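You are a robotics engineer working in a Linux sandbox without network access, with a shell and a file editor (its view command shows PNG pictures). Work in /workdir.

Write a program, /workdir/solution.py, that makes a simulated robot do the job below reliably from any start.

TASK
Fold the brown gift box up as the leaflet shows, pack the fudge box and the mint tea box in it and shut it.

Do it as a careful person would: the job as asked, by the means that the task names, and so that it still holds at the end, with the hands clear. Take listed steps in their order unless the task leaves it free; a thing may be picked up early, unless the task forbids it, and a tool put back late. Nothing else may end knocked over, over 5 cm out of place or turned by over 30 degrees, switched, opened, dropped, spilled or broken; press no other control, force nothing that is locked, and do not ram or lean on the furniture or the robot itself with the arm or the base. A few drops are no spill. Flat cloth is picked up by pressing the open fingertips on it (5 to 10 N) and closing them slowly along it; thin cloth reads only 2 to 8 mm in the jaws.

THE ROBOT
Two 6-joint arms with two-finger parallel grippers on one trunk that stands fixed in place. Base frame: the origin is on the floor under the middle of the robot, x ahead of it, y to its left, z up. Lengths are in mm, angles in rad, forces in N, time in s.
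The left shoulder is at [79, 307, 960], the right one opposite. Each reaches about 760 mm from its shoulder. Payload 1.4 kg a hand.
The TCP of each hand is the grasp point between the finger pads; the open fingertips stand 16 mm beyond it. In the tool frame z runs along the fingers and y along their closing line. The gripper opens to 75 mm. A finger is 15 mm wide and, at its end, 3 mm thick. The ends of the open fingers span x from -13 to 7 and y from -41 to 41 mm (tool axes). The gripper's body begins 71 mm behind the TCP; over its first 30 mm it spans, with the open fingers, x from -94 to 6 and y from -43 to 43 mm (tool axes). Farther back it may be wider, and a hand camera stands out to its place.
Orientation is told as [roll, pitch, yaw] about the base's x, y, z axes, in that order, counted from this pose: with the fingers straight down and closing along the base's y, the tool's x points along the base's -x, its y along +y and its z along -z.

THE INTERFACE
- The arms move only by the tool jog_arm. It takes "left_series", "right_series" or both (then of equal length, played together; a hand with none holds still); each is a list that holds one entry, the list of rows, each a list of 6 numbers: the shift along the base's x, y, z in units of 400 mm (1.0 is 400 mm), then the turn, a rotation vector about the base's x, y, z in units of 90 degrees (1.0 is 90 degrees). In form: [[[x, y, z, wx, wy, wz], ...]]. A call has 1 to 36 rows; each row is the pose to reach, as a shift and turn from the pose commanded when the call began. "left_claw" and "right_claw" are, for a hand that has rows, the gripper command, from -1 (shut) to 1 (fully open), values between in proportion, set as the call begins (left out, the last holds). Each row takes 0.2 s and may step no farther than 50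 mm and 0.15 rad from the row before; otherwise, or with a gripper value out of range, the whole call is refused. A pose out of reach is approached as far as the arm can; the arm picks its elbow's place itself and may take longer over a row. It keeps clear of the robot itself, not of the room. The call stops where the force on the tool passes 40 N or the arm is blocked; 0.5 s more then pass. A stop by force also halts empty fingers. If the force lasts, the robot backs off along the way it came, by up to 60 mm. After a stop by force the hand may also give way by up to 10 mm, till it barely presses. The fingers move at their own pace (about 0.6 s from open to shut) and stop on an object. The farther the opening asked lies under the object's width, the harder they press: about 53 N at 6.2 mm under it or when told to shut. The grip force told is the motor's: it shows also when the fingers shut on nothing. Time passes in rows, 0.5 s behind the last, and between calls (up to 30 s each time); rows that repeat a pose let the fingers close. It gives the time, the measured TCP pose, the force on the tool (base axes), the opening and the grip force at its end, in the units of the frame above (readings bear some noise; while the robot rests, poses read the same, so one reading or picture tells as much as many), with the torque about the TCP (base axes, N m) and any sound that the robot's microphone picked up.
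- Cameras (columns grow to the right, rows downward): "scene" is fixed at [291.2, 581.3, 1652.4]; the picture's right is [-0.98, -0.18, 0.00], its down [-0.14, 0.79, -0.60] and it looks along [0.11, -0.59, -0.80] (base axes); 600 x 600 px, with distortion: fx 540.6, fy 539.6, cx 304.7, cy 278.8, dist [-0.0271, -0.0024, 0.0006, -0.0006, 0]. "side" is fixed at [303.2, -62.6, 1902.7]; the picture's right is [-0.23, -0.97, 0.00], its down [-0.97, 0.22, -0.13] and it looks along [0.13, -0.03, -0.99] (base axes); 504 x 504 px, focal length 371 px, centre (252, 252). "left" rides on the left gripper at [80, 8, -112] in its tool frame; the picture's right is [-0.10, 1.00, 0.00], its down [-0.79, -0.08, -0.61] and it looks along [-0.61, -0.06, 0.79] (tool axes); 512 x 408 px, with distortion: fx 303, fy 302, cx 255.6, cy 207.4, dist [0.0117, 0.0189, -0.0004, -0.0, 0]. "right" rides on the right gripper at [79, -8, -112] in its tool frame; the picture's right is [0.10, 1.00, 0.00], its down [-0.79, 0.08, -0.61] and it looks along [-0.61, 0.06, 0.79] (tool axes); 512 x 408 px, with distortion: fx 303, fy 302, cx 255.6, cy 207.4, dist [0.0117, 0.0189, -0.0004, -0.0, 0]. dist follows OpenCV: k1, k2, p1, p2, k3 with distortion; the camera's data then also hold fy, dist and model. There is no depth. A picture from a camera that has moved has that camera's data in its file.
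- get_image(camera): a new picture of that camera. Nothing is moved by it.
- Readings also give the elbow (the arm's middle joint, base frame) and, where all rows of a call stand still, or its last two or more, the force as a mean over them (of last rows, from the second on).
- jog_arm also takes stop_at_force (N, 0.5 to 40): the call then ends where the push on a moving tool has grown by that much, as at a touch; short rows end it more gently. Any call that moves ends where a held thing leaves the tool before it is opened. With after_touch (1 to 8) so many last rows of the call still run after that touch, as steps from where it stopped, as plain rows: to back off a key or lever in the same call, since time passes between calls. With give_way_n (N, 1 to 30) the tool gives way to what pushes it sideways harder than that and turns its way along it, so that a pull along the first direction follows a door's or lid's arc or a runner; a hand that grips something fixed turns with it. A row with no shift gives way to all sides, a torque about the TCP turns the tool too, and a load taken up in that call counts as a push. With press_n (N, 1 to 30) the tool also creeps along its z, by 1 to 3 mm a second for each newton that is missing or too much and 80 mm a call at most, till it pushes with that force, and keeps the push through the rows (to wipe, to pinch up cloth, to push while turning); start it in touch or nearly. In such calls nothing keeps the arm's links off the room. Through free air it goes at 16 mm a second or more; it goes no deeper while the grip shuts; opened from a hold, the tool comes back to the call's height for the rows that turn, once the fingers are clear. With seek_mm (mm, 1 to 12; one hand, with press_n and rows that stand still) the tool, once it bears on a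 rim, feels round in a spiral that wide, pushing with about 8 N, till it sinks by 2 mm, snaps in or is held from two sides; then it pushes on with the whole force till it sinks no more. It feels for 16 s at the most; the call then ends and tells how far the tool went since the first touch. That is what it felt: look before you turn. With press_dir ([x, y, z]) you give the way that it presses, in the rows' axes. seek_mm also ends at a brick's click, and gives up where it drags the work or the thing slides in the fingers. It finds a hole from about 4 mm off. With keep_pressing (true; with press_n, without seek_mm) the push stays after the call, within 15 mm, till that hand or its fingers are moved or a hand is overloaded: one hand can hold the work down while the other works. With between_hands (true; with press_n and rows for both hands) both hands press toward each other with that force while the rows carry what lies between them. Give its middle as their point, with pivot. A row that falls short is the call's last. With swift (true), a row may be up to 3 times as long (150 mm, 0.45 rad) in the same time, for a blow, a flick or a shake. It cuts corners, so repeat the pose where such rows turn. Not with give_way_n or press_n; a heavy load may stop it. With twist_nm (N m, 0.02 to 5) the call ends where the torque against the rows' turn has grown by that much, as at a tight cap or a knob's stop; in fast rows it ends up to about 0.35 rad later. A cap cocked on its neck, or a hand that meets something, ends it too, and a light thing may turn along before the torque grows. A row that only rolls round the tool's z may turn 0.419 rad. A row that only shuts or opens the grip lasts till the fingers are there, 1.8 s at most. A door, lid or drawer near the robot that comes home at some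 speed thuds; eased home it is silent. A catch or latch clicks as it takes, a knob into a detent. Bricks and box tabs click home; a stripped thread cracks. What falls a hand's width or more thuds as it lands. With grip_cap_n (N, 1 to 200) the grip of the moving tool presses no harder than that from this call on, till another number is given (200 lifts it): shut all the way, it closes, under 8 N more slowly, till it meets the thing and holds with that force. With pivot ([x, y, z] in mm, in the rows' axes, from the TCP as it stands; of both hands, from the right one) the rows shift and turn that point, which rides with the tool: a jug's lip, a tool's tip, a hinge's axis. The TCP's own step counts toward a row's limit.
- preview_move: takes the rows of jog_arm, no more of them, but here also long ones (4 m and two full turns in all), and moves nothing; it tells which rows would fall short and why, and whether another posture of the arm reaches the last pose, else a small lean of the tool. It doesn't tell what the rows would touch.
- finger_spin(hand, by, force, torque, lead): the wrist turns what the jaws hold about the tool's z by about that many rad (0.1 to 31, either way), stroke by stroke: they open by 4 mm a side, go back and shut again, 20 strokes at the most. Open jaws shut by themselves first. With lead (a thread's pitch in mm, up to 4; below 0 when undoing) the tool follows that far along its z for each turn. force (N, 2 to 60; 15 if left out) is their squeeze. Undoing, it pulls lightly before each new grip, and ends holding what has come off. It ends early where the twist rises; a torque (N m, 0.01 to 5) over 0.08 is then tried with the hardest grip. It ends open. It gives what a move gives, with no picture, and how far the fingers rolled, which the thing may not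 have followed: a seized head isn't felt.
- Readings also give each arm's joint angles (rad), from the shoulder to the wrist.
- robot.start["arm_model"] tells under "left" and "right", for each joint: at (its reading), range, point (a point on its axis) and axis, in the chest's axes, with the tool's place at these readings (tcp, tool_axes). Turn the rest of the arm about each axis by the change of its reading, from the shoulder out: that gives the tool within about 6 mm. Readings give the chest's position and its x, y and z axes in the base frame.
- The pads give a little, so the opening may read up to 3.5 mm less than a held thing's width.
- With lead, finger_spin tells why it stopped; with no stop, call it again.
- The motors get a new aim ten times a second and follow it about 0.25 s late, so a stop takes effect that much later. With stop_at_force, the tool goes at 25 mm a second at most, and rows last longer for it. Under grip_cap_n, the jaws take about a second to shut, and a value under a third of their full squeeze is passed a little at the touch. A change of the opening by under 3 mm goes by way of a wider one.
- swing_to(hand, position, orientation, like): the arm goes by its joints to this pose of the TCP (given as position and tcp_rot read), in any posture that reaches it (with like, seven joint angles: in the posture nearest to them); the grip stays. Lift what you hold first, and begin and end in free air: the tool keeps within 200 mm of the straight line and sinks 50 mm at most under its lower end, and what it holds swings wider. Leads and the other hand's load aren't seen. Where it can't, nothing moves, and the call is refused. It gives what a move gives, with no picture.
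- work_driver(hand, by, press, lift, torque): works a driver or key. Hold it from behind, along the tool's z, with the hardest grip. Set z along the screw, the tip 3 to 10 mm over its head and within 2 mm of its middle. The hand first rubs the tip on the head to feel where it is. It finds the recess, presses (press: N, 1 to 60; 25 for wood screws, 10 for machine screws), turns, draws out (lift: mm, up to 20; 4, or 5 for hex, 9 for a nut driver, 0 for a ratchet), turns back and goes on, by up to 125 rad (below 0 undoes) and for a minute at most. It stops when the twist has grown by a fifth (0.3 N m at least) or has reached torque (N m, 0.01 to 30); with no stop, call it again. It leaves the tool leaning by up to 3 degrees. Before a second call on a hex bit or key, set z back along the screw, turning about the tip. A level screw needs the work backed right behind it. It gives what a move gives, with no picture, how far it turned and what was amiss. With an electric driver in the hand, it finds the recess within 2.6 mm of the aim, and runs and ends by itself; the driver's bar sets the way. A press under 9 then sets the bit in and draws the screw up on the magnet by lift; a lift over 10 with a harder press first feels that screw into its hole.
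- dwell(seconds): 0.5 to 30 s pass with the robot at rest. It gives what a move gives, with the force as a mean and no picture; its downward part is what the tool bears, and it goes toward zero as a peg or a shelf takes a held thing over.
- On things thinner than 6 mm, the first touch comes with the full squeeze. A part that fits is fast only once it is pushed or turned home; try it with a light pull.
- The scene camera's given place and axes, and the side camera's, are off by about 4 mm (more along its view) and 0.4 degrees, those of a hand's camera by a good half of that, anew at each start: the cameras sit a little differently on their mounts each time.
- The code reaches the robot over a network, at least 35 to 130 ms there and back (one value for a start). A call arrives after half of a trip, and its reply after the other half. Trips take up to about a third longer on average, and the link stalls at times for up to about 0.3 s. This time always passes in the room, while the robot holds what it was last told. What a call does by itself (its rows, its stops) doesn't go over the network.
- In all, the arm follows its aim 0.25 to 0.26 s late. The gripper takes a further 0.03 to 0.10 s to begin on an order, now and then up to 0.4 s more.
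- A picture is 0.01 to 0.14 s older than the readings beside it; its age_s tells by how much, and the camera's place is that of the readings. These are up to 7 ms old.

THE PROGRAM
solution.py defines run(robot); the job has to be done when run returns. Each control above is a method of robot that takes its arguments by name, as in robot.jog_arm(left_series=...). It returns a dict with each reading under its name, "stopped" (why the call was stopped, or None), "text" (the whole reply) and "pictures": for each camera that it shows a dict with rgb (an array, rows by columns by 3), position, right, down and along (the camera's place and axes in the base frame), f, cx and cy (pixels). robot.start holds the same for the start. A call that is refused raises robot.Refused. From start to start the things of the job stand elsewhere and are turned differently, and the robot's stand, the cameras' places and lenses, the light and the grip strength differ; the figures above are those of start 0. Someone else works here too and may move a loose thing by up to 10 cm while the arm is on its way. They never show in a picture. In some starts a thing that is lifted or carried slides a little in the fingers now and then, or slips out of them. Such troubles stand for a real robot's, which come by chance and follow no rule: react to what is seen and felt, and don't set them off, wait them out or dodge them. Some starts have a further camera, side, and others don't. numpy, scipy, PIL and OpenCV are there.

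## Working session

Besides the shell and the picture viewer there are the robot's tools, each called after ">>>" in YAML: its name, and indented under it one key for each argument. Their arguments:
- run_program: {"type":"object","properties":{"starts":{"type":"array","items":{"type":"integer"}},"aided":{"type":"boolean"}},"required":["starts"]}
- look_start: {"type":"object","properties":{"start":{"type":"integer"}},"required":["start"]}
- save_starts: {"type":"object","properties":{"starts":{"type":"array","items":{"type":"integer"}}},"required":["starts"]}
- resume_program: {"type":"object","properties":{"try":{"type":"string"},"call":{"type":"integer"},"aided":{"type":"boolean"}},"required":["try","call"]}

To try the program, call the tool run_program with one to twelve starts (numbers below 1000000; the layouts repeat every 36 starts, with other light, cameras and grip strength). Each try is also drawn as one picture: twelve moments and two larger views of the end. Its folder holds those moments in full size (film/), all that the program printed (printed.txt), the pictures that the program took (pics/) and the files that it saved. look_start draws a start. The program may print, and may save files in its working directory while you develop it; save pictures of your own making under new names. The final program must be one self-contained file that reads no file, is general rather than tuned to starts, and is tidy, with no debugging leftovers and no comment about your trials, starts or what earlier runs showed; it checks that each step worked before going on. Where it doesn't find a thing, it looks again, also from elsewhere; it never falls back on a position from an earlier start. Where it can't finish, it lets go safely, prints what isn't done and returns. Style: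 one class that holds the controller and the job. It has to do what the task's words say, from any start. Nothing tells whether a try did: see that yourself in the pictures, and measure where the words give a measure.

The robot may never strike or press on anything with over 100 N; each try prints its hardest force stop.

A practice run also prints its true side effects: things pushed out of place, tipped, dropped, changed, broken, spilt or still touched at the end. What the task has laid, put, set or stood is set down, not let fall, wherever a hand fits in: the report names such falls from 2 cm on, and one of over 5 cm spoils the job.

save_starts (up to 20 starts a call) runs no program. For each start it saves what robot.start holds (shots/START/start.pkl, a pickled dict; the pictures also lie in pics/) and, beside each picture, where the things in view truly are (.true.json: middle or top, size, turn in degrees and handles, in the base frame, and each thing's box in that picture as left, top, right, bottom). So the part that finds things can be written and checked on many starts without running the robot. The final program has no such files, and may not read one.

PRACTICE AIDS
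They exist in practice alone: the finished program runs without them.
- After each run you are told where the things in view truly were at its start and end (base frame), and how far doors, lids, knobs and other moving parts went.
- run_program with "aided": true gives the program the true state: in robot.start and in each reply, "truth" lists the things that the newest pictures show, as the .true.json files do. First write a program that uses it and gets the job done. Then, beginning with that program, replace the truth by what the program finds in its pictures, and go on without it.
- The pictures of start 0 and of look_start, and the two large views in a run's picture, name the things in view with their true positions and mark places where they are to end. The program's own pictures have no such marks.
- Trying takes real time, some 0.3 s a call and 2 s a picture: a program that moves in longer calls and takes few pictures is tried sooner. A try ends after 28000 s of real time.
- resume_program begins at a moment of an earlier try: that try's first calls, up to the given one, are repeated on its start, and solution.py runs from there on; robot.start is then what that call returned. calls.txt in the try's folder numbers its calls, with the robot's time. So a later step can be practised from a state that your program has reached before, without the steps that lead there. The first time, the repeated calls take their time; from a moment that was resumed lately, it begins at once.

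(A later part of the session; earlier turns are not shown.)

>>> run_program:
  starts: [128,130,131,132,133,134,135,137,138,139,140,141]

```text
start 128: the program ran to its end; ended at 877 s after 605 calls; force stops 0; side effects: none; picture: runs/103_start128/film.png
truly, at the start (base frame, mm): brown gift box middle [262.0, -31.0, 741.0], turned -73.0 degrees; fudge box middle [450.0, 238.0, 750.0], turned 145.0 degrees; brown gift box inside top [266.0, -30.0, 743.0], turned -73.0 degrees; mint tea box middle [267.0, -459.0, 750.0], turned 113.0 degrees; brown gift box right wall top middle [313.0, -195.0, 741.0], turned to 0.0 degrees (shut 90.0, open 0.0); brown gift box right inner wall middle [324.0, -229.0, 741.0], turned to 0.0 degrees (shut 90.0, open 0.0); brown gift box right outer wall middle [303.0, -161.0, 741.0], turned to 0.0 degrees (shut 90.0, open 0.0); brown gift box left outer wall middle [222.0, 99.0, 741.0], turned to 0.0 degrees (shut 90.0, open 0.0); brown gift box left back ear middle [315.0, 120.0, 741.0], turned to 0.0 degrees (shut 90.0, open 0.0); brown gift box back wall middle [355.0, -2.0, 741.0], turned to -0.0 degrees (shut 90.0, open 0.0); brown gift box right back ear middle [392.0, -125.0, 741.0], turned to 0.0 degrees (shut 90.0, open 0.0); brown gift box left wall top middle [211.0, 133.0, 741.0], turned to 0.0 degrees (shut 90.0, open 0.0); brown gift box right front ear middle [210.0, -182.0, 741.0], turned to -0.0 degrees (shut 90.0, open 0.0); brown gift box left front ear middle [133.0, 64.0, 741.0], turned to -0.0 degrees (shut 90.0, open 0.0); brown gift box left inner wall middle [201.0, 167.0, 741.0], turned to 0.0 degrees (shut 90.0, open 0.0); brown gift box front wall middle [170.0, -59.0,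 741.0], turned to 0.0 degrees (shut 90.0, open 0.0)
truly, at the end (base frame, mm): brown gift box middle [412.0, -1.0, 741.0], turned -87.0 degrees; box leaflet middle [614.0, -389.0, 873.0], turned -103.0 degrees; brown gift box right wall top middle [417.0, -101.0, 807.0], turned to 78.6 degrees (shut 90.0, open 0.0); brown gift box left wall top middle [408.0, 99.0, 807.0], turned to 80.9 degrees (shut 90.0, open 0.0); brown gift box right outer wall middle [417.0, -104.0, 774.0], turned to 89.7 degrees (shut 90.0, open 0.0); brown gift box left outer wall middle [408.0, 102.0, 774.0], turned to 89.6 degrees (shut 90.0, open 0.0); brown gift box left front ear middle [371.0, 97.0, 774.0], turned to 89.6 degrees (shut 90.0, open 0.0); brown gift box right inner wall middle [416.0, -97.0, 776.0], turned to 100.7 degrees (shut 90.0, open 0.0); brown gift box left inner wall middle [408.0, 95.0, 776.0], turned to 98.4 degrees (shut 90.0, open 0.0); brown gift box left lid wing middle [408.0, 87.0, 780.0], turned to 100.3 degrees (shut 90.0, open 0.0); brown gift box lid middle [412.0, -1.0, 804.0], turned to 90.9 degrees (shut 90.0, open 0.0); brown gift box front wall middle [346.0, -4.0, 774.0], turned to 86.9 degrees (shut 90.0, open 0.0); brown gift box tuck flap middle [351.0, -4.0, 773.0], turned to 88.6 degrees (shut 90.0, open 0.0); brown gift box back wall middle [475.0, 2.0, 774.0], turned to 91.2 degrees (shut 90.0, open 0.0)
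truly, parts that move: brown gift box right wall top turns from 90 (shut) to 0 (open) degrees: 0 at the start, -0.3 to 81 on the way, 78.6 at the end; brown gift box right inner wall turns from 90 (shut) to 0 (open) degrees: 0 at the start, 0 to 132.4 on the way, 100.7 at the end; brown gift box right outer wall turns from 90 (shut) to 0 (open) degrees: 0 at the start, -0.2 to 91 on the way, 89.7 at the end; brown gift box left outer wall turns from 90 (shut) to 0 (open) degrees: 0 at the start, -0.1 to 90.5 on the way, 89.6 at the end; brown gift box left back ear turns from 90 (shut) to 0 (open) degrees: 0 at the start, -16.2 to 150.2 on the way, 89.5 at the end; brown gift box back wall turns from 90 (shut) to 0 (open) degrees: -0 at the start, -0.1 to 144.6 on the way, 91.2 at the end; brown gift box right back ear turns from 90 (shut) to 0 (open) degrees: 0 at the start, -7.6 to 143.8 on the way, 89.6 at the end; brown gift box left wall top turns from 90 (shut) to 0 (open) degrees: 0 at the start, -1.1 to 82.7 on the way, 80.9 at the end
Trouble in the step "lay the blank in reach": the arms stopped: stopped in row 8 (left hand): the held thing left the tool; the commanded pose is now the measured one.
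Trouble in the step "pack the fudge box": the fudge box is not in the hand.
The gift box is packed and shut.

start 130: the program ran to its end; ended at 877 s after 562 calls; force stops 1, the hardest at 40 N; side effects: none; picture: runs/103_start130/film.png
truly, at the start (base frame, mm): brown gift box middle [447.0, 117.0, 741.0], turned -78.0 degrees; fudge box middle [509.0, 391.0, 750.0], turned -144.0 degrees; brown gift box inside top [451.0, 118.0, 743.0], turned -78.0 degrees; mint tea box middle [273.0, -235.0, 750.0], turned 61.0 degrees; brown gift box right front ear middle [380.0, -28.0, 741.0], turned to -0.0 degrees (shut 90.0, open 0.0); brown gift box front wall middle [353.0, 97.0, 741.0], turned to 0.0 degrees (shut 90.0, open 0.0); brown gift box right outer wall middle [474.0, -16.0, 741.0], turned to 0.0 degrees (shut 90.0, open 0.0); brown gift box right wall top middle [482.0, -51.0, 741.0], turned to 0.0 degrees (shut 90.0, open 0.0); brown gift box right inner wall middle [489.0, -86.0, 741.0], turned to 0.0 degrees (shut 90.0, open 0.0); brown gift box left inner wall middle [405.0, 320.0, 741.0], turned to 0.0 degrees (shut 90.0, open 0.0); brown gift box left front ear middle [327.0, 224.0, 741.0], turned to -0.0 degrees (shut 90.0, open 0.0); brown gift box right back ear middle [566.0, 10.0, 741.0], turned to 0.0 degrees (shut 90.0, open 0.0); brown gift box left wall top middle [412.0, 285.0, 741.0], turned to 0.0 degrees (shut 90.0, open 0.0); brown gift box back wall middle [541.0, 137.0, 741.0], turned to -0.0 degrees (shut 90.0, open 0.0); brown gift box left outer wall middle [419.0, 250.0, 741.0], turned to 0.0 degrees (shut 90.0, open 0.0)
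truly, at the end (base frame, mm): brown gift box middle [411.0, -2.0, 741.0], turned -89.0 degrees; brown gift box right wall top middle [412.0, -102.0, 807.0], turned to 78.2 degrees (shut 90.0, open 0.0); brown gift box left wall top middle [410.0, 99.0, 807.0], turned to 78.6 degrees (shut 90.0, open 0.0); brown gift box right outer wall middle [412.0, -105.0, 774.0], turned to 89.7 degrees (shut 90.0, open 0.0); brown gift box left outer wall middle [410.0, 102.0, 774.0], turned to 89.7 degrees (shut 90.0, open 0.0); brown gift box right inner wall middle [412.0, -98.0, 776.0], turned to 101.0 degrees (shut 90.0, open 0.0); brown gift box left inner wall middle [410.0, 95.0, 776.0], turned to 100.6 degrees (shut 90.0, open 0.0); brown gift box left lid wing middle [410.0, 86.0, 780.0], turned to 99.8 degrees (shut 90.0, open 0.0); brown gift box lid middle [411.0, -2.0, 804.0], turned to 90.9 degrees (shut 90.0, open 0.0); box leaflet middle [732.0, -260.0, 873.0], turned -93.0 degrees; brown gift box front wall middle [346.0, -2.0, 774.0], turned to 88.0 degrees (shut 90.0, open 0.0); brown gift box tuck flap middle [350.0, -2.0, 773.0], turned to 88.6 degrees (shut 90.0, open 0.0); brown gift box back wall middle [474.0, -1.0, 774.0], turned to 91.2 degrees (shut 90.0, open 0.0)
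truly, parts that move: brown gift box right front ear turns from 90 (shut) to 0 (open) degrees: -0 at the start, -24.5 to 157.4 on the way, 89.6 at the end; brown gift box front wall turns from 90 (shut) to 0 (open) degrees: 0 at the start, 0 to 145.3 on the way, 88 at the end; brown gift box right outer wall turns from 90 (shut) to 0 (open) degrees: 0 at the start, -0.1 to 90.9 on the way, 89.7 at the end; brown gift box right wall top turns from 90 (shut) to 0 (open) degrees: 0 at the start, -1.1 to 80.2 on the way, 78.2 at the end; brown gift box right inner wall turns from 90 (shut) to 0 (open) degrees: 0 at the start, 0 to 132.1 on the way, 101 at the end; brown gift box left inner wall turns from 90 (shut) to 0 (open) degrees: 0 at the start, 0 to 131.6 on the way, 100.6 at the end; brown gift box left front ear turns from 90 (shut) to 0 (open) degrees: -0 at the start, -24.5 to 162.3 on the way, 89.6 at the end; brown gift box right back ear turns from 90 (shut) to 0 (open) degrees: 0 at the start, -19.8 to 147.1 on the way, 89.6 at the end
The gift box is packed and shut.

start 131: the program ran to its end; ended at 842 s after 562 calls; force stops 0; side effects: none; picture: runs/103_start131/film.png
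truly, at the start (base frame, mm): brown gift box middle [462.0, 1.0, 741.0], turned -90.0 degrees; fudge box middle [680.0, 230.0, 750.0], turned -62.0 degrees; brown gift box inside top [466.0, 1.0, 743.0], turned -90.0 degrees; mint tea box middle [552.0, -318.0, 750.0], turned 64.0 degrees; brown gift box left inner wall middle [463.0, 209.0, 741.0], turned to 0.0 degrees (shut 90.0, open 0.0); brown gift box left wall top middle [463.0, 173.0, 741.0], turned to 0.0 degrees (shut 90.0, open 0.0); brown gift box right inner wall middle [460.0, -206.0, 741.0], turned to 0.0 degrees (shut 90.0, open 0.0); brown gift box left front ear middle [367.0, 131.0, 741.0], turned to -0.0 degrees (shut 90.0, open 0.0); brown gift box right front ear middle [365.0, -126.0, 741.0], turned to -0.0 degrees (shut 90.0, open 0.0); brown gift box left outer wall middle [463.0, 137.0, 741.0], turned to 0.0 degrees (shut 90.0, open 0.0)
truly, at the end (base frame, mm): brown gift box middle [407.0, -7.0, 741.0], turned -95.0 degrees; brown gift box left wall top middle [415.0, 92.0, 807.0], turned to 79.1 degrees (shut 90.0, open 0.0); brown gift box right wall top middle [398.0, -107.0, 807.0], turned to 82.5 degrees (shut 90.0, open 0.0); brown gift box left front ear middle [378.0, 96.0, 775.0], turned to 89.6 degrees (shut 90.0, open 0.0); brown gift box left outer wall middle [416.0, 96.0, 774.0], turned to 89.7 degrees (shut 90.0, open 0.0); brown gift box right outer wall middle [398.0, -111.0, 774.0], turned to 89.6 degrees (shut 90.0, open 0.0); brown gift box left inner wall middle [415.0, 89.0, 776.0], turned to 100.1 degrees (shut 90.0, open 0.0); brown gift box right front ear middle [360.0, -104.0, 775.0], turned to 89.6 degrees (shut 90.0, open 0.0); brown gift box right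 inner wall middle [398.0, -104.0, 775.0], turned to 96.8 degrees (shut 90.0, open 0.0); brown gift box lid middle [407.0, -7.0, 804.0], turned to 90.9 degrees (shut 90.0, open 0.0); brown gift box front wall middle [340.0, -2.0, 774.0], turned to 85.3 degrees (shut 90.0, open 0.0); brown gift box tuck flap middle [345.0, -2.0, 773.0], turned to 88.6 degrees (shut 90.0, open 0.0); brown gift box back wall middle [470.0, -13.0, 774.0], turned to 91.2 degrees (shut 90.0, open 0.0); box leaflet middle [804.0, -320.0, 873.0], turned -92.0 degrees
truly, parts that move: brown gift box left inner wall turns from 90 (shut) to 0 (open) degrees: 0 at the start, 0 to 128.2 on the way, 100.1 at the end; brown gift box left wall top turns from 90 (shut) to 0 (open) degrees: 0 at the start, -0.2 to 80.8 on the way, 79.1 at the end; brown gift box right inner wall turns from 90 (shut) to 0 (open) degrees: 0 at the start, 0 to 131.7 on the way, 96.8 at the end; brown gift box left front ear turns from 90 (shut) to 0 (open) degrees: -0 at the start, -26.7 to 160.7 on the way, 89.6 at the end; brown gift box right front ear turns from 90 (shut) to 0 (open) degrees: -0 at the start, -26.7 to 160.2 on the way, 89.6 at the end; brown gift box left outer wall turns from 90 (shut) to 0 (open) degrees: 0 at the start, -0.2 to 90.5 on the way, 89.7 at the end; brown gift box right wall top turns from 90 (shut) to 0 (open) degrees: 0 at the start, -0.3 to 84.6 on the way, 82.5 at the end; brown gift box right outer wall turns from 90 (shut) to 0 (open) degrees: 0 at the start, -0.2 to 90.7 on the way, 89.6 at the end
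The gift box is packed and shut.

start 132: the program ran to its end; ended at 945 s after 617 calls; force stops 0; side effects: none; picture: runs/103_start132/film.png
truly, at the start (base frame, mm): brown gift box middle [344.0, 164.0, 741.0], turned -85.0 degrees; fudge box middle [515.0, 403.0, 750.0], turned -86.0 degrees; brown gift box inside top [348.0, 165.0, 743.0], turned -85.0 degrees; mint tea box middle [340.0, -227.0, 750.0], turned 142.0 degrees; brown gift box right front ear middle [261.0, 27.0, 741.0], turned to -0.0 degrees (shut 90.0, open 0.0); brown gift box right wall top middle [360.0, -7.0, 741.0], turned to 0.0 degrees (shut 90.0, open 0.0); brown gift box right outer wall middle [357.0, 29.0, 741.0], turned to 0.0 degrees (shut 90.0, open 0.0); brown gift box right inner wall middle [363.0, -42.0, 741.0], turned to 0.0 degrees (shut 90.0, open 0.0); brown gift box front wall middle [248.0, 155.0, 741.0], turned to 0.0 degrees (shut 90.0, open 0.0); brown gift box right back ear middle [451.0, 45.0, 741.0], turned to 0.0 degrees (shut 90.0, open 0.0); brown gift box back wall middle [440.0, 173.0, 741.0], turned to -0.0 degrees (shut 90.0, open 0.0); brown gift box left inner wall middle [325.0, 371.0, 741.0], turned to 0.0 degrees (shut 90.0, open 0.0); brown gift box right lid wing middle [547.0, 66.0, 741.0], turned to 0.0 degrees (shut 90.0, open 0.0); brown gift box left front ear middle [237.0, 284.0, 741.0], turned to -0.0 degrees (shut 90.0, open 0.0); brown gift box left wall top middle [328.0, 335.0, 741.0], turned to 0.0 degrees (shut 90.0, open 0.0); brown gift box left outer wall middle [331.0, 300.0, 741.0], turned to 0.0 degrees (shut 90.0, open 0.0)
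truly, at the end (base frame, mm): brown gift box middle [402.0, -2.0, 741.0], turned -92.0 degrees; brown gift box left wall top middle [406.0, 98.0, 807.0], turned to 79.8 degrees (shut 90.0, open 0.0); brown gift box right wall top middle [398.0, -102.0, 807.0], turned to 78.1 degrees (shut 90.0, open 0.0); brown gift box left outer wall middle [406.0, 102.0, 774.0], turned to 89.7 degrees (shut 90.0, open 0.0); brown gift box right outer wall middle [398.0, -105.0, 774.0], turned to 89.7 degrees (shut 90.0, open 0.0); brown gift box left inner wall middle [406.0, 95.0, 776.0], turned to 99.5 degrees (shut 90.0, open 0.0); brown gift box right front ear middle [362.0, -101.0, 774.0], turned to 89.6 degrees (shut 90.0, open 0.0); brown gift box right inner wall middle [399.0, -98.0, 776.0], turned to 101.2 degrees (shut 90.0, open 0.0); brown gift box lid middle [402.0, -2.0, 804.0], turned to 90.9 degrees (shut 90.0, open 0.0); box leaflet middle [719.0, -228.0, 873.0], turned -89.0 degrees; brown gift box front wall middle [336.0, 1.0, 774.0], turned to 87.1 degrees (shut 90.0, open 0.0); brown gift box tuck flap middle [341.0, 0.0, 773.0], turned to 88.6 degrees (shut 90.0, open 0.0); brown gift box back wall middle [465.0, -4.0, 774.0], turned to 91.2 degrees (shut 90.0, open 0.0)
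truly, parts that move: brown gift box right front ear turns from 90 (shut) to 0 (open) degrees: -0 at the start, -25.4 to 159.7 on the way, 89.6 at the end; brown gift box right wall top turns from 90 (shut) to 0 (open) degrees: 0 at the start, -1.1 to 80.3 on the way, 78.1 at the end; brown gift box right outer wall turns from 90 (shut) to 0 (open) degrees: 0 at the start, -0.1 to 90.9 on the way, 89.7 at the end; brown gift box right inner wall turns from 90 (shut) to 0 (open) degrees: 0 at the start, 0 to 140 on the way, 101.2 at the end; brown gift box front wall turns from 90 (shut) to 0 (open) degrees: 0 at the start, 0 to 145.7 on the way, 87.1 at the end; brown gift box right back ear turns from 90 (shut) to 0 (open) degrees: 0 at the start, -20.1 to 147.4 on the way, 89.6 at the end; brown gift box back wall turns from 90 (shut) to 0 (open) degrees: -0 at the start, -0.1 to 144.8 on the way, 91.2 at the end; brown gift box left inner wall turns from 90 (shut) to 0 (open) degrees: 0 at the start, 0 to 130.5 on the way, 99.5 at the end
Trouble in the step "lock the right side": the side wall does not roll over.
Trouble in the step "pack the mint tea box": the mint tea box is not in the hand.
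The gift box is packed and shut.

start 133: the program ran to its end; ended at 872 s after 568 calls; force stops 1, the hardest at 40 N; side effects: none; picture: runs/103_start133/film.png
truly, at the start (base frame, mm): brown gift box middle [457.0, -91.0, 741.0], turned -42.0 degrees; fudge box middle [382.0, 287.0, 750.0], turned 175.0 degrees; brown gift box inside top [460.0, -88.0, 743.0], turned -42.0 degrees; mint tea box middle [501.0, -371.0, 750.0], turned 71.0 degrees; brown gift box left inner wall middle [303.0, 46.0, 741.0], turned to 0.0 degrees (shut 90.0, open 0.0); brown gift box left wall top middle [329.0, 23.0, 741.0], turned to 0.0 degrees (shut 90.0, open 0.0); brown gift box left outer wall middle [356.0, -1.0, 741.0], turned to 0.0 degrees (shut 90.0, open 0.0); brown gift box left front ear middle [298.0, -77.0, 741.0], turned to -0.0 degrees (shut 90.0, open 0.0); brown gift box left back ear middle [425.0, 65.0, 741.0], turned to 0.0 degrees (shut 90.0, open 0.0); brown gift box left lid wing middle [499.0, 130.0, 741.0], turned to 0.0 degrees (shut 90.0, open 0.0); brown gift box front wall middle [393.0, -163.0, 741.0], turned to 0.0 degrees (shut 90.0, open 0.0); brown gift box back wall middle [522.0, -19.0, 741.0], turned to -0.0 degrees (shut 90.0, open 0.0); brown gift box lid middle [585.0, 52.0, 741.0], turned to 0.0 degrees (shut 90.0, open 0.0); brown gift box right outer wall middle [559.0, -182.0, 741.0], turned to 0.0 degrees (shut 90.0, open 0.0); brown gift box right front ear middle [490.0, -248.0, 741.0], turned to -0.0 degrees (shut 90.0, open 0.0); brown gift box tuck flap middle [646.0, 120.0, 741.0], turned to -0.0 degrees (shut 90.0, open 0.0)
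truly, at the end (base frame, mm): brown gift box middle [412.0, -2.0, 741.0], turned -90.0 degrees; brown gift box right wall top middle [412.0, -102.0, 807.0], turned to 78.2 degrees (shut 90.0, open 0.0); brown gift box left wall top middle [412.0, 98.0, 807.0], turned to 78.6 degrees (shut 90.0, open 0.0); brown gift box right outer wall middle [412.0, -105.0, 774.0], turned to 89.7 degrees (shut 90.0, open 0.0); brown gift box left outer wall middle [412.0, 102.0, 774.0], turned to 89.7 degrees (shut 90.0, open 0.0); brown gift box left front ear middle [375.0, 98.0, 774.0], turned to 89.6 degrees (shut 90.0, open 0.0); brown gift box right front ear middle [375.0, -102.0, 774.0], turned to 89.6 degrees (shut 90.0, open 0.0); brown gift box right inner wall middle [412.0, -98.0, 776.0], turned to 101.1 degrees (shut 90.0, open 0.0); brown gift box left inner wall middle [412.0, 95.0, 776.0], turned to 100.6 degrees (shut 90.0, open 0.0); brown gift box lid middle [413.0, -2.0, 804.0], turned to 90.9 degrees (shut 90.0, open 0.0); brown gift box front wall middle [347.0, -2.0, 774.0], turned to 86.7 degrees (shut 90.0, open 0.0); brown gift box tuck flap middle [351.0, -2.0, 773.0], turned to 88.6 degrees (shut 90.0, open 0.0); brown gift box back wall middle [476.0, -2.0, 774.0], turned to 91.2 degrees (shut 90.0, open 0.0); box leaflet middle [817.0, -389.0, 873.0], turned -90.0 degrees
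truly, parts that move: brown gift box left inner wall turns from 90 (shut) to 0 (open) degrees: 0 at the start, 0 to 132.3 on the way, 100.6 at the end; brown gift box left wall top turns from 90 (shut) to 0 (open) degrees: 0 at the start, -1.2 to 80.6 on the way, 78.6 at the end; brown gift box left outer wall turns from 90 (shut) to 0 (open) degrees: 0 at the start, -0.1 to 90.5 on the way, 89.7 at the end; brown gift box left front ear turns from 90 (shut) to 0 (open) degrees: -0 at the start, -25.2 to 159.5 on the way, 89.6 at the end; brown gift box left back ear turns from 90 (shut) to 0 (open) degrees: 0 at the start, -15.9 to 152.4 on the way, 89.6 at the end; brown gift box left lid wing turns from 90 (shut) to 0 (open) degrees: 0 at the start, 0 to 161.4 on the way, 94.4 at the end; brown gift box front wall turns from 90 (shut) to 0 (open) degrees: 0 at the start, 0 to 145.6 on the way, 86.7 at the end; brown gift box back wall turns from 90 (shut) to 0 (open) degrees: -0 at the start, -0.1 to 144.5 on the way, 91.2 at the end
The gift box is packed and shut.

start 134: the program ran to its end; ended at 837 s after 562 calls; force stops 1, the hardest at 40 N; side effects: none; picture: runs/103_start134/film.png
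truly, at the start (base frame, mm): brown gift box middle [439.0, 61.0, 741.0], turned -69.0 degrees; fudge box middle [523.0, 422.0, 750.0], turned 145.0 degrees; brown gift box inside top [443.0, 62.0, 743.0], turned -69.0 degrees; mint tea box middle [523.0, -371.0, 750.0], turned 75.0 degrees; brown gift box left outer wall middle [389.0, 187.0, 741.0], turned to 0.0 degrees (shut 90.0, open 0.0); brown gift box left wall top middle [376.0, 221.0, 741.0], turned to 0.0 degrees (shut 90.0, open 0.0); brown gift box left front ear middle [303.0, 146.0, 741.0], turned to -0.0 degrees (shut 90.0, open 0.0); brown gift box left inner wall middle [363.0, 254.0, 741.0], turned to 0.0 degrees (shut 90.0, open 0.0); brown gift box left back ear middle [481.0, 215.0, 741.0], turned to 0.0 degrees (shut 90.0, open 0.0); brown gift box front wall middle [349.0, 26.0, 741.0], turned to 0.0 degrees (shut 90.0, open 0.0); brown gift box back wall middle [529.0, 96.0, 741.0], turned to -0.0 degrees (shut 90.0, open 0.0); brown gift box left lid wing middle [576.0, 239.0, 741.0], turned to 0.0 degrees (shut 90.0, open 0.0); brown gift box lid middle [617.0, 131.0, 741.0], turned to -0.0 degrees (shut 90.0, open 0.0); brown gift box right front ear middle [397.0, -94.0, 741.0], turned to -0.0 degrees (shut 90.0, open 0.0); brown gift box right outer wall middle [489.0, -66.0, 741.0], turned to 0.0 degrees (shut 90.0, open 0.0); brown gift box right back ear middle [575.0, -24.0, 741.0], turned to 0.0 degrees (shut 90.0, open 0.0)
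truly, at the end (base frame, mm): brown gift box middle [398.0, -1.0, 741.0], turned -94.0 degrees; brown gift box right wall top middle [390.0, -101.0, 807.0], turned to 78.4 degrees (shut 90.0, open 0.0); brown gift box left wall top middle [406.0, 99.0, 807.0], turned to 90.1 degrees (shut 90.0, open 0.0); brown gift box right outer wall middle [390.0, -104.0, 774.0], turned to 89.7 degrees (shut 90.0, open 0.0); brown gift box left outer wall middle [406.0, 103.0, 774.0], turned to 89.6 degrees (shut 90.0, open 0.0); brown gift box right inner wall middle [391.0, -97.0, 776.0], turned to 100.8 degrees (shut 90.0, open 0.0); brown gift box left inner wall middle [405.0, 95.0, 774.0], turned to 89.3 degrees (shut 90.0, open 0.0); brown gift box left lid wing middle [405.0, 89.0, 780.0], turned to 95.1 degrees (shut 90.0, open 0.0); brown gift box lid middle [398.0, -1.0, 804.0], turned to 90.9 degrees (shut 90.0, open 0.0); box leaflet middle [745.0, -370.0, 873.0], turned -88.0 degrees; brown gift box front wall middle [333.0, 4.0, 774.0], turned to 87.1 degrees (shut 90.0, open 0.0); brown gift box tuck flap middle [337.0, 4.0, 773.0], turned to 88.6 degrees (shut 90.0, open 0.0); brown gift box back wall middle [461.0, -6.0, 774.0], turned to 91.2 degrees (shut 90.0, open 0.0)
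truly, parts that move: brown gift box left outer wall turns from 90 (shut) to 0 (open) degrees: 0 at the start, -0.2 to 90.5 on the way, 89.6 at the end; brown gift box left wall top turns from 90 (shut) to 0 (open) degrees: 0 at the start, -1.2 to 94.2 on the way, 90.1 at the end; brown gift box left front ear turns from 90 (shut) to 0 (open) degrees: -0 at the start, -27.9 to 159.4 on the way, 89.6 at the end; brown gift box left inner wall turns from 90 (shut) to 0 (open) degrees: 0 at the start, -0.1 to 130.9 on the way, 89.3 at the end; brown gift box left back ear turns from 90 (shut) to 0 (open) degrees: 0 at the start, -15.9 to 146.9 on the way, 89.5 at the end; brown gift box front wall turns from 90 (shut) to 0 (open) degrees: 0 at the start, -0.1 to 147.1 on the way, 87.1 at the end; brown gift box back wall turns from 90 (shut) to 0 (open) degrees: -0 at the start, -0.1 to 144.6 on the way, 91.2 at the end; brown gift box left lid wing turns from 90 (shut) to 0 (open) degrees: 0 at the start, -0.2 to 164.5 on the way, 95.1 at the end
The gift box is packed and shut.

start 135: the program ran to its end; ended at 896 s after 577 calls; force stops 0; side effects: none; picture: runs/103_start135/film.png
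truly, at the start (base frame, mm): brown gift box middle [375.0, -49.0, 741.0], turned -113.0 degrees; fudge box middle [286.0, 289.0, 750.0], turned -111.0 degrees; brown gift box inside top [378.0, -51.0, 743.0], turned -113.0 degrees; mint tea box middle [395.0, -459.0, 750.0], turned -77.0 degrees; brown gift box front wall middle [286.0, -12.0, 741.0], turned to 0.0 degrees (shut 90.0, open 0.0); brown gift box left front ear middle [337.0, 107.0, 741.0], turned to -0.0 degrees (shut 90.0, open 0.0); brown gift box left outer wall middle [427.0, 76.0, 741.0], turned to 0.0 degrees (shut 90.0, open 0.0); brown gift box right front ear middle [237.0, -131.0, 741.0], turned to -0.0 degrees (shut 90.0, open 0.0); brown gift box left wall top middle [441.0, 109.0, 741.0], turned to 0.0 degrees (shut 90.0, open 0.0); brown gift box left inner wall middle [455.0, 142.0, 741.0], turned to 0.0 degrees (shut 90.0, open 0.0); brown gift box right outer wall middle [322.0, -174.0, 741.0], turned to 0.0 degrees (shut 90.0, open 0.0); brown gift box back wall middle [464.0, -86.0, 741.0], turned to -0.0 degrees (shut 90.0, open 0.0); brown gift box left back ear middle [512.0, 33.0, 741.0], turned to 0.0 degrees (shut 90.0, open 0.0); brown gift box right wall top middle [308.0, -207.0, 741.0], turned to 0.0 degrees (shut 90.0, open 0.0); brown gift box right inner wall middle [294.0, -240.0, 741.0], turned to 0.0 degrees (shut 90.0, open 0.0); brown gift box right back ear middle [412.0, -204.0, 741.0], turned to 0.0 degrees (shut 90.0, open 0.0)
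truly, at the end (base frame, mm): brown gift box middle [410.0, -1.0, 741.0], turned -89.0 degrees; brown gift box right wall top middle [413.0, -101.0, 807.0], turned to 78.6 degrees (shut 90.0, open 0.0); brown gift box left wall top middle [408.0, 99.0, 807.0], turned to 78.7 degrees (shut 90.0, open 0.0); brown gift box right outer wall middle [413.0, -104.0, 774.0], turned to 89.7 degrees (shut 90.0, open 0.0); brown gift box left outer wall middle [408.0, 103.0, 774.0], turned to 89.7 degrees (shut 90.0, open 0.0); brown gift box right inner wall middle [413.0, -97.0, 776.0], turned to 100.7 degrees (shut 90.0, open 0.0); brown gift box left front ear middle [371.0, 98.0, 774.0], turned to 89.6 degrees (shut 90.0, open 0.0); brown gift box left inner wall middle [408.0, 96.0, 776.0], turned to 100.5 degrees (shut 90.0, open 0.0); box leaflet middle [660.0, -460.0, 873.0], turned -83.0 degrees; brown gift box lid middle [410.0, -1.0, 804.0], turned to 90.9 degrees (shut 90.0, open 0.0); brown gift box front wall middle [344.0, -2.0, 774.0], turned to 86.7 degrees (shut 90.0, open 0.0); brown gift box back wall middle [474.0, 1.0, 774.0], turned to 91.2 degrees (shut 90.0, open 0.0)
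truly, parts that move: brown gift box front wall turns from 90 (shut) to 0 (open) degrees: 0 at the start, 0 to 146.3 on the way, 86.7 at the end; brown gift box left front ear turns from 90 (shut) to 0 (open) degrees: -0 at the start, -27.2 to 161 on the way, 89.6 at the end; brown gift box left outer wall turns from 90 (shut) to 0 (open) degrees: 0 at the start, -0.2 to 90.5 on the way, 89.7 at the end; brown gift box right front ear turns from 90 (shut) to 0 (open) degrees: -0 at the start, -27.2 to 159.6 on the way, 89.6 at the end; brown gift box left wall top turns from 90 (shut) to 0 (open) degrees: 0 at the start, -0.3 to 80.5 on the way, 78.7 at the end; brown gift box left inner wall turns from 90 (shut) to 0 (open) degrees: 0 at the start, 0 to 134.6 on the way, 100.5 at the end; brown gift box right outer wall turns from 90 (shut) to 0 (open) degrees: 0 at the start, -0.1 to 90.6 on the way, 89.7 at the end; brown gift box back wall turns from 90 (shut) to 0 (open) degrees: -0 at the start, -0.1 to 145.2 on the way, 91.2 at the end
The gift box is packed and shut.

start 137: the program ran to its end; ended at 838 s after 571 calls; force stops 1, the hardest at 40 N; side effects: none; picture: runs/103_start137/film.png
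truly, at the start (base frame, mm): brown gift box middle [352.0, -81.0, 741.0], turned -57.0 degrees; fudge box middle [542.0, 251.0, 750.0], turned -148.0 degrees; brown gift box inside top [355.0, -78.0, 743.0], turned -57.0 degrees; mint tea box middle [304.0, -405.0, 750.0], turned 85.0 degrees; brown gift box left back ear middle [361.0, 79.0, 741.0], turned to 0.0 degrees (shut 90.0, open 0.0); brown gift box right front ear middle [343.0, -240.0, 741.0], turned to -0.0 degrees (shut 90.0, open 0.0); brown gift box left outer wall middle [277.0, 33.0, 741.0], turned to 0.0 degrees (shut 90.0, open 0.0); brown gift box left wall top middle [258.0, 63.0, 741.0], turned to 0.0 degrees (shut 90.0, open 0.0); brown gift box left inner wall middle [238.0, 93.0, 741.0], turned to 0.0 degrees (shut 90.0, open 0.0); brown gift box right wall top middle [447.0, -224.0, 741.0], turned to 0.0 degrees (shut 90.0, open 0.0); brown gift box right outer wall middle [427.0, -194.0, 741.0], turned to 0.0 degrees (shut 90.0, open 0.0); brown gift box right inner wall middle [466.0, -254.0, 741.0], turned to 0.0 degrees (shut 90.0, open 0.0); brown gift box left lid wing middle [449.0, 122.0, 741.0], turned to 0.0 degrees (shut 90.0, open 0.0); brown gift box back wall middle [433.0, -27.0, 741.0], turned to -0.0 degrees (shut 90.0, open 0.0); brown gift box left front ear middle [202.0, -25.0, 741.0], turned to -0.0 degrees (shut 90.0, open 0.0); brown gift box front wall middle [272.0, -133.0, 741.0], turned to 0.0 degrees (shut 90.0, open 0.0)
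truly, at the end (base frame, mm): brown gift box middle [413.0, -9.0, 741.0], turned -92.0 degrees; brown gift box right wall top middle [409.0, -109.0, 807.0], turned to 79.3 degrees (shut 90.0, open 0.0); brown gift box left wall top middle [416.0, 91.0, 807.0], turned to 78.9 degrees (shut 90.0, open 0.0); brown gift box right outer wall middle [409.0, -112.0, 774.0], turned to 89.7 degrees (shut 90.0, open 0.0); brown gift box right front ear middle [372.0, -108.0, 774.0], turned to 89.6 degrees (shut 90.0, open 0.0); brown gift box left outer wall middle [416.0, 94.0, 774.0], turned to 89.7 degrees (shut 90.0, open 0.0); brown gift box right inner wall middle [409.0, -105.0, 776.0], turned to 100.0 degrees (shut 90.0, open 0.0); brown gift box right lid wing middle [410.0, -99.0, 780.0], turned to 94.1 degrees (shut 90.0, open 0.0); brown gift box left inner wall middle [416.0, 87.0, 776.0], turned to 100.3 degrees (shut 90.0, open 0.0); box leaflet middle [692.0, -392.0, 873.0], turned -102.0 degrees; brown gift box lid middle [413.0, -9.0, 804.0], turned to 90.9 degrees (shut 90.0, open 0.0); brown gift box front wall middle [347.0, -7.0, 774.0], turned to 86.9 degrees (shut 90.0, open 0.0); brown gift box tuck flap middle [351.0, -7.0, 773.0], turned to 88.6 degrees (shut 90.0, open 0.0); brown gift box back wall middle [476.0, -11.0, 774.0], turned to 91.2 degrees (shut 90.0, open 0.0)
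truly, parts that move: brown gift box left back ear turns from 90 (shut) to 0 (open) degrees: 0 at the start, -15.8 to 148.4 on the way, 89.6 at the end; brown gift box right front ear turns from 90 (shut) to 0 (open) degrees: -0 at the start, -27.9 to 157.5 on the way, 89.6 at the end; brown gift box left outer wall turns from 90 (shut) to 0 (open) degrees: 0 at the start, -0.1 to 90.5 on the way, 89.7 at the end; brown gift box left wall top turns from 90 (shut) to 0 (open) degrees: 0 at the start, -1.2 to 80.3 on the way, 78.9 at the end; brown gift box left inner wall turns from 90 (shut) to 0 (open) degrees: 0 at the start, 0 to 128.9 on the way, 100.3 at the end; brown gift box right wall top turns from 90 (shut) to 0 (open) degrees: 0 at the start, 0 to 81 on the way, 79.3 at the end; brown gift box right outer wall turns from 90 (shut) to 0 (open) degrees: 0 at the start, -0.2 to 90.7 on the way, 89.7 at the end; brown gift box right inner wall turns from 90 (shut) to 0 (open) degrees: 0 at the start, -0.1 to 128.2 on the way, 100 at the end
The gift box is packed and shut.

start 138: the program ran to its end; ended at 831 s after 565 calls; force stops 1, the hardest at 40 N; side effects: none; picture: runs/103_start138/film.png
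truly, at the start (base frame, mm): brown gift box middle [356.0, -26.0, 741.0], turned -47.0 degrees; fudge box middle [542.0, 283.0, 750.0], turned -53.0 degrees; brown gift box inside top [359.0, -23.0, 743.0], turned -47.0 degrees; mint tea box middle [316.0, -291.0, 750.0], turned 172.0 degrees; brown gift box front wall middle [285.0, -91.0, 741.0], turned to 0.0 degrees (shut 90.0, open 0.0); brown gift box right front ear middle [373.0, -185.0, 741.0], turned to -0.0 degrees (shut 90.0, open 0.0); brown gift box right outer wall middle [448.0, -126.0, 741.0], turned to 0.0 degrees (shut 90.0, open 0.0); brown gift box right wall top middle [473.0, -152.0, 741.0], turned to 0.0 degrees (shut 90.0, open 0.0); brown gift box left front ear middle [199.0, 5.0, 741.0], turned to -0.0 degrees (shut 90.0, open 0.0); brown gift box right inner wall middle [497.0, -178.0, 741.0], turned to 0.0 degrees (shut 90.0, open 0.0); brown gift box left outer wall middle [264.0, 74.0, 741.0], turned to 0.0 degrees (shut 90.0, open 0.0); brown gift box back wall middle [427.0, 40.0, 741.0], turned to -0.0 degrees (shut 90.0, open 0.0); brown gift box right back ear middle [513.0, -56.0, 741.0], turned to 0.0 degrees (shut 90.0, open 0.0); brown gift box left lid wing middle [419.0, 190.0, 741.0], turned to 0.0 degrees (shut 90.0, open 0.0); brown gift box left wall top middle [240.0, 101.0, 741.0], turned to 0.0 degrees (shut 90.0, open 0.0); brown gift box left back ear middle [339.0, 134.0, 741.0], turned to 0.0 degrees (shut 90.0, open 0.0)
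truly, at the end (base frame, mm): brown gift box middle [410.0, 3.0, 741.0], turned -93.0 degrees; brown gift box right wall top middle [405.0, -97.0, 807.0], turned to 82.8 degrees (shut 90.0, open 0.0); brown gift box left wall top middle [414.0, 103.0, 807.0], turned to 79.1 degrees (shut 90.0, open 0.0); brown gift box right outer wall middle [405.0, -100.0, 774.0], turned to 89.6 degrees (shut 90.0, open 0.0); brown gift box left outer wall middle [414.0, 107.0, 774.0], turned to 89.7 degrees (shut 90.0, open 0.0); brown gift box right inner wall middle [405.0, -93.0, 775.0], turned to 96.5 degrees (shut 90.0, open 0.0); brown gift box left inner wall middle [414.0, 100.0, 776.0], turned to 100.1 degrees (shut 90.0, open 0.0); brown gift box left lid wing middle [414.0, 91.0, 780.0], turned to 99.1 degrees (shut 90.0, open 0.0); box leaflet middle [722.0, -382.0, 873.0], turned -96.0 degrees; brown gift box lid middle [410.0, 3.0, 804.0], turned to 90.9 degrees (shut 90.0, open 0.0); brown gift box front wall middle [345.0, 6.0, 774.0], turned to 89.1 degrees (shut 90.0, open 0.0); brown gift box tuck flap middle [348.0, 6.0, 773.0], turned to 88.7 degrees (shut 90.0, open 0.0); brown gift box back wall middle [473.0, 0.0, 774.0], turned to 91.2 degrees (shut 90.0, open 0.0)
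truly, parts that move: brown gift box front wall turns from 90 (shut) to 0 (open) degrees: 0 at the start, 0 to 145.7 on the way, 89.1 at the end; brown gift box right front ear turns from 90 (shut) to 0 (open) degrees: -0 at the start, -25.5 to 164.1 on the way, 89.6 at the end; brown gift box right outer wall turns from 90 (shut) to 0 (open) degrees: 0 at the start, -0.2 to 91 on the way, 89.6 at the end; brown gift box right wall top turns from 90 (shut) to 0 (open) degrees: 0 at the start, -0.1 to 84.5 on the way, 82.8 at the end; brown gift box left front ear turns from 90 (shut) to 0 (open) degrees: -0 at the start, -25.5 to 161.1 on the way, 89.6 at the end; brown gift box right inner wall turns from 90 (shut) to 0 (open) degrees: 0 at the start, -0.1 to 129.4 on the way, 96.5 at the end; brown gift box left outer wall turns from 90 (shut) to 0 (open) degrees: 0 at the start, -0.1 to 90.5 on the way, 89.7 at the end; brown gift box back wall turns from 90 (shut) to 0 (open) degrees: -0 at the start, -0.1 to 144.4 on the way, 91.2 at the end
The gift box is packed and shut.

start 139: the program ran to its end; ended at 860 s after 587 calls; force stops 1, the hardest at 40 N; side effects: none; picture: runs/103_start139/film.png
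truly, at the start (base frame, mm): brown gift box middle [380.0, -23.0, 741.0], turned -36.0 degrees; fudge box middle [362.0, 352.0, 750.0], turned -160.0 degrees; brown gift box inside top [382.0, -20.0, 743.0], turned -36.0 degrees; mint tea box middle [338.0, -282.0, 750.0], turned -31.0 degrees; brown gift box left lid wing middle [397.0, 201.0, 741.0], turned to 0.0 degrees (shut 90.0, open 0.0); brown gift box left back ear middle [331.0, 129.0, 741.0], turned to 0.0 degrees (shut 90.0, open 0.0); brown gift box lid middle [491.0, 133.0, 741.0], turned to 0.0 degrees (shut 90.0, open 0.0); brown gift box left wall top middle [240.0, 77.0, 741.0], turned to 0.0 degrees (shut 90.0, open 0.0); brown gift box left outer wall middle [269.0, 56.0, 741.0], turned to 0.0 degrees (shut 90.0, open 0.0); brown gift box back wall middle [436.0, 56.0, 741.0], turned to -0.0 degrees (shut 90.0, open 0.0); brown gift box left inner wall middle [211.0, 98.0, 741.0], turned to 0.0 degrees (shut 90.0, open 0.0); brown gift box front wall middle [324.0, -101.0, 741.0], turned to 0.0 degrees (shut 90.0, open 0.0); brown gift box tuck flap middle [544.0, 207.0, 741.0], turned to -0.0 degrees (shut 90.0, open 0.0); brown gift box right front ear middle [429.0, -175.0, 741.0], turned to -0.0 degrees (shut 90.0, open 0.0); brown gift box left front ear middle [220.0, -25.0, 741.0], turned to -0.0 degrees (shut 90.0, open 0.0); brown gift box right outer wall middle [491.0, -102.0, 741.0], turned to 0.0 degrees (shut 90.0, open 0.0)
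truly, at the end (base frame, mm): brown gift box middle [411.0, -4.0, 741.0], turned -92.0 degrees; brown gift box right wall top middle [408.0, -104.0, 807.0], turned to 78.7 degrees (shut 90.0, open 0.0); brown gift box left wall top middle [414.0, 96.0, 807.0], turned to 79.3 degrees (shut 90.0, open 0.0); brown gift box left front ear middle [377.0, 97.0, 774.0], turned to 89.6 degrees (shut 90.0, open 0.0); brown gift box right outer wall middle [408.0, -107.0, 774.0], turned to 89.7 degrees (shut 90.0, open 0.0); brown gift box left outer wall middle [414.0, 99.0, 774.0], turned to 89.7 degrees (shut 90.0, open 0.0); brown gift box right front ear middle [371.0, -103.0, 774.0], turned to 89.6 degrees (shut 90.0, open 0.0); brown gift box right inner wall middle [408.0, -100.0, 776.0], turned to 100.5 degrees (shut 90.0, open 0.0); brown gift box left inner wall middle [414.0, 92.0, 776.0], turned to 100.0 degrees (shut 90.0, open 0.0); brown gift box lid middle [412.0, -4.0, 804.0], turned to 90.9 degrees (shut 90.0, open 0.0); brown gift box front wall middle [346.0, -2.0, 774.0], turned to 86.9 degrees (shut 90.0, open 0.0); brown gift box tuck flap middle [350.0, -2.0, 773.0], turned to 88.6 degrees (shut 90.0, open 0.0); box leaflet middle [747.0, -254.0, 873.0], turned -88.0 degrees; brown gift box back wall middle [475.0, -6.0, 774.0], turned to 91.2 degrees (shut 90.0, open 0.0)
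truly, parts that move: brown gift box left lid wing turns from 90 (shut) to 0 (open) degrees: 0 at the start, 0 to 165.2 on the way, 96.7 at the end; brown gift box left back ear turns from 90 (shut) to 0 (open) degrees: 0 at the start, -16.1 to 148.2 on the way, 89.6 at the end; brown gift box lid turns from 90 (shut) to 0 (open) degrees: 0 at the start, -2.5 to 91 on the way, 90.9 at the end; brown gift box left wall top turns from 90 (shut) to 0 (open) degrees: 0 at the start, -1.4 to 81.1 on the way, 79.3 at the end; brown gift box left outer wall turns from 90 (shut) to 0 (open) degrees: 0 at the start, -0.4 to 90.5 on the way, 89.7 at the end; brown gift box back wall turns from 90 (shut) to 0 (open) degrees: -0 at the start, -0.1 to 144.6 on the way, 91.2 at the end; brown gift box left inner wall turns from 90 (shut) to 0 (open) degrees: 0 at the start, 0 to 131.1 on the way, 100 at the end; brown gift box front wall turns from 90 (shut) to 0 (open) degrees: 0 at the start, 0 to 145.1 on the way, 86.9 at the end
Trouble in the step "pack the fudge box": the arms stopped: stopped in row 14 (left hand): the held thing left the tool; the commanded pose is now the measured one.
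The gift box is packed and shut.

start 140: the program ran to its end; ended at 882 s after 579 calls; force stops 1, the hardest at 40 N; side effects: none; picture: runs/103_start140/film.png
truly, at the start (base frame, mm): brown gift box middle [387.0, 121.0, 741.0], turned -95.0 degrees; fudge box middle [636.0, 338.0, 750.0], turned -104.0 degrees; brown gift box inside top [391.0, 121.0, 743.0], turned -95.0 degrees; mint tea box middle [296.0, -254.0, 750.0], turned 6.0 degrees; brown gift box right front ear middle [280.0, 2.0, 741.0], turned to -0.0 degrees (shut 90.0, open 0.0); brown gift box right wall top middle [371.0, -50.0, 741.0], turned to 0.0 degrees (shut 90.0, open 0.0); brown gift box right inner wall middle [367.0, -85.0, 741.0], turned to 0.0 degrees (shut 90.0, open 0.0); brown gift box right outer wall middle [374.0, -14.0, 741.0], turned to 0.0 degrees (shut 90.0, open 0.0); brown gift box front wall middle [291.0, 130.0, 741.0], turned to 0.0 degrees (shut 90.0, open 0.0); brown gift box right back ear middle [470.0, -16.0, 741.0], turned to 0.0 degrees (shut 90.0, open 0.0); brown gift box left inner wall middle [406.0, 327.0, 741.0], turned to 0.0 degrees (shut 90.0, open 0.0); brown gift box left front ear middle [304.0, 258.0, 741.0], turned to -0.0 degrees (shut 90.0, open 0.0); brown gift box left wall top middle [403.0, 292.0, 741.0], turned to 0.0 degrees (shut 90.0, open 0.0); brown gift box back wall middle [483.0, 112.0, 741.0], turned to -0.0 degrees (shut 90.0, open 0.0); brown gift box left outer wall middle [399.0, 257.0, 741.0], turned to 0.0 degrees (shut 90.0, open 0.0); brown gift box right lid wing middle [568.0, -13.0, 741.0], turned to 0.0 degrees (shut 90.0, open 0.0)
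truly, at the end (base frame, mm): brown gift box middle [387.0, 7.0, 741.0], turned -95.0 degrees; brown gift box left wall top middle [396.0, 107.0, 807.0], turned to 79.4 degrees (shut 90.0, open 0.0); brown gift box right wall top middle [378.0, -93.0, 807.0], turned to 87.9 degrees (shut 90.0, open 0.0); brown gift box left outer wall middle [396.0, 110.0, 774.0], turned to 89.7 degrees (shut 90.0, open 0.0); brown gift box left inner wall middle [396.0, 103.0, 776.0], turned to 99.8 degrees (shut 90.0, open 0.0); brown gift box right outer wall middle [378.0, -96.0, 774.0], turned to 89.6 degrees (shut 90.0, open 0.0); brown gift box right inner wall middle [378.0, -89.0, 775.0], turned to 91.4 degrees (shut 90.0, open 0.0); brown gift box right front ear middle [342.0, -89.0, 774.0], turned to 89.6 degrees (shut 90.0, open 0.0); box leaflet middle [666.0, -287.0, 873.0], turned -103.0 degrees; brown gift box lid middle [387.0, 7.0, 804.0], turned to 90.9 degrees (shut 90.0, open 0.0); brown gift box front wall middle [322.0, 13.0, 774.0], turned to 87.5 degrees (shut 90.0, open 0.0); brown gift box tuck flap middle [326.0, 13.0, 773.0], turned to 88.6 degrees (shut 90.0, open 0.0); brown gift box back wall middle [450.0, 1.0, 774.0], turned to 91.2 degrees (shut 90.0, open 0.0)
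truly, parts that move: brown gift box right front ear turns from 90 (shut) to 0 (open) degrees: -0 at the start, -22.6 to 167 on the way, 89.6 at the end; brown gift box right wall top turns from 90 (shut) to 0 (open) degrees: 0 at the start, -0.2 to 90.2 on the way, 87.9 at the end; brown gift box right inner wall turns from 90 (shut) to 0 (open) degrees: 0 at the start, 0 to 128.2 on the way, 91.4 at the end; brown gift box right outer wall turns from 90 (shut) to 0 (open) degrees: 0 at the start, -0.2 to 90.9 on the way, 89.6 at the end; brown gift box front wall turns from 90 (shut) to 0 (open) degrees: 0 at the start, 0 to 144.6 on the way, 87.5 at the end; brown gift box right back ear turns from 90 (shut) to 0 (open) degrees: 0 at the start, -8.6 to 145.2 on the way, 89.6 at the end; brown gift box left inner wall turns from 90 (shut) to 0 (open) degrees: 0 at the start, 0 to 128.4 on the way, 99.8 at the end; brown gift box left front ear turns from 90 (shut) to 0 (open) degrees: -0 at the start, -22.6 to 160.5 on the way, 89.6 at the end
The gift box is packed and shut.

start 141: the program ran to its end; ended at 828 s after 570 calls; force stops 1, the hardest at 40 N; side effects: none; picture: runs/103_start141/film.png
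truly, at the start (base frame, mm): brown gift box middle [278.0, 63.0, 741.0], turned -80.0 degrees; fudge box middle [557.0, 383.0, 750.0], turned -105.0 degrees; brown gift box inside top [282.0, 64.0, 743.0], turned -80.0 degrees; mint tea box middle [454.0, -134.0, 750.0], turned -167.0 degrees; brown gift box right inner wall middle [314.0, -141.0, 741.0], turned to 0.0 degrees (shut 90.0, open 0.0); brown gift box left inner wall middle [243.0, 267.0, 741.0], turned to 0.0 degrees (shut 90.0, open 0.0); box leaflet middle [708.0, -265.0, 873.0], turned -90.0 degrees; brown gift box right wall top middle [308.0, -106.0, 741.0], turned to 0.0 degrees (shut 90.0, open 0.0); brown gift box left wall top middle [249.0, 232.0, 741.0], turned to 0.0 degrees (shut 90.0, open 0.0); brown gift box right outer wall middle [302.0, -71.0, 741.0], turned to 0.0 degrees (shut 90.0, open 0.0); brown gift box left outer wall middle [255.0, 197.0, 741.0], turned to 0.0 degrees (shut 90.0, open 0.0); brown gift box left back ear middle [350.0, 206.0, 741.0], turned to 0.0 degrees (shut 90.0, open 0.0)
truly, at the end (base frame, mm): brown gift box middle [411.0, -1.0, 741.0], turned -93.0 degrees; brown gift box right wall top middle [406.0, -101.0, 807.0], turned to 79.1 degrees (shut 90.0, open 0.0); brown gift box left wall top middle [416.0, 99.0, 807.0], turned to 85.2 degrees (shut 90.0, open 0.0); brown gift box right outer wall middle [406.0, -105.0, 774.0], turned to 89.7 degrees (shut 90.0, open 0.0); brown gift box right inner wall middle [406.0, -98.0, 776.0], turned to 100.2 degrees (shut 90.0, open 0.0); brown gift box left outer wall middle [416.0, 102.0, 774.0], turned to 89.6 degrees (shut 90.0, open 0.0); brown gift box left inner wall middle [416.0, 95.0, 775.0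], turned to 94.2 degrees (shut 90.0, open 0.0); brown gift box left lid wing middle [416.0, 87.0, 780.0], turned to 97.4 degrees (shut 90.0, open 0.0); box leaflet middle [708.0, -265.0, 873.0], turned -90.0 degrees; brown gift box lid middle [411.0, -1.0, 804.0], turned to 90.9 degrees (shut 90.0, open 0.0); brown gift box front wall middle [346.0, 2.0, 774.0], turned to 87.9 degrees (shut 90.0, open 0.0); brown gift box tuck flap middle [350.0, 2.0, 773.0], turned to 88.6 degrees (shut 90.0, open 0.0); brown gift box back wall middle [474.0, -5.0, 774.0], turned to 91.2 degrees (shut 90.0, open 0.0)
truly, parts that move: brown gift box right inner wall turns from 90 (shut) to 0 (open) degrees: 0 at the start, 0 to 126.4 on the way, 100.2 at the end; brown gift box left inner wall turns from 90 (shut) to 0 (open) degrees: 0 at the start, 0 to 134.5 on the way, 94.2 at the end; brown gift box right wall top turns from 90 (shut) to 0 (open) degrees: 0 at the start, -0.2 to 80.4 on the way, 79.1 at the end; brown gift box left wall top turns from 90 (shut) to 0 (open) degrees: 0 at the start, 0 to 86.8 on the way, 85.2 at the end; brown gift box right outer wall turns from 90 (shut) to 0 (open) degrees: 0 at the start, -0.2 to 90.8 on the way, 89.7 at the end; brown gift box left outer wall turns from 90 (shut) to 0 (open) degrees: 0 at the start, -0.2 to 90.5 on the way, 89.6 at the end; brown gift box left back ear turns from 90 (shut) to 0 (open) degrees: 0 at the start, -17 to 140.5 on the way, 89.5 at the end; brown gift box left lid wing turns from 90 (shut) to 0 (open) degrees: 0 at the start, 0 to 166.7 on the way, 97.4 at the end
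The gift box is packed and shut.
```

```bash
cd /workdir && python3 tools/mont.py 103 && df -h /workdir | tail -1
```

```text
/dev/vda        252G  4.6G   77G   6% /
```

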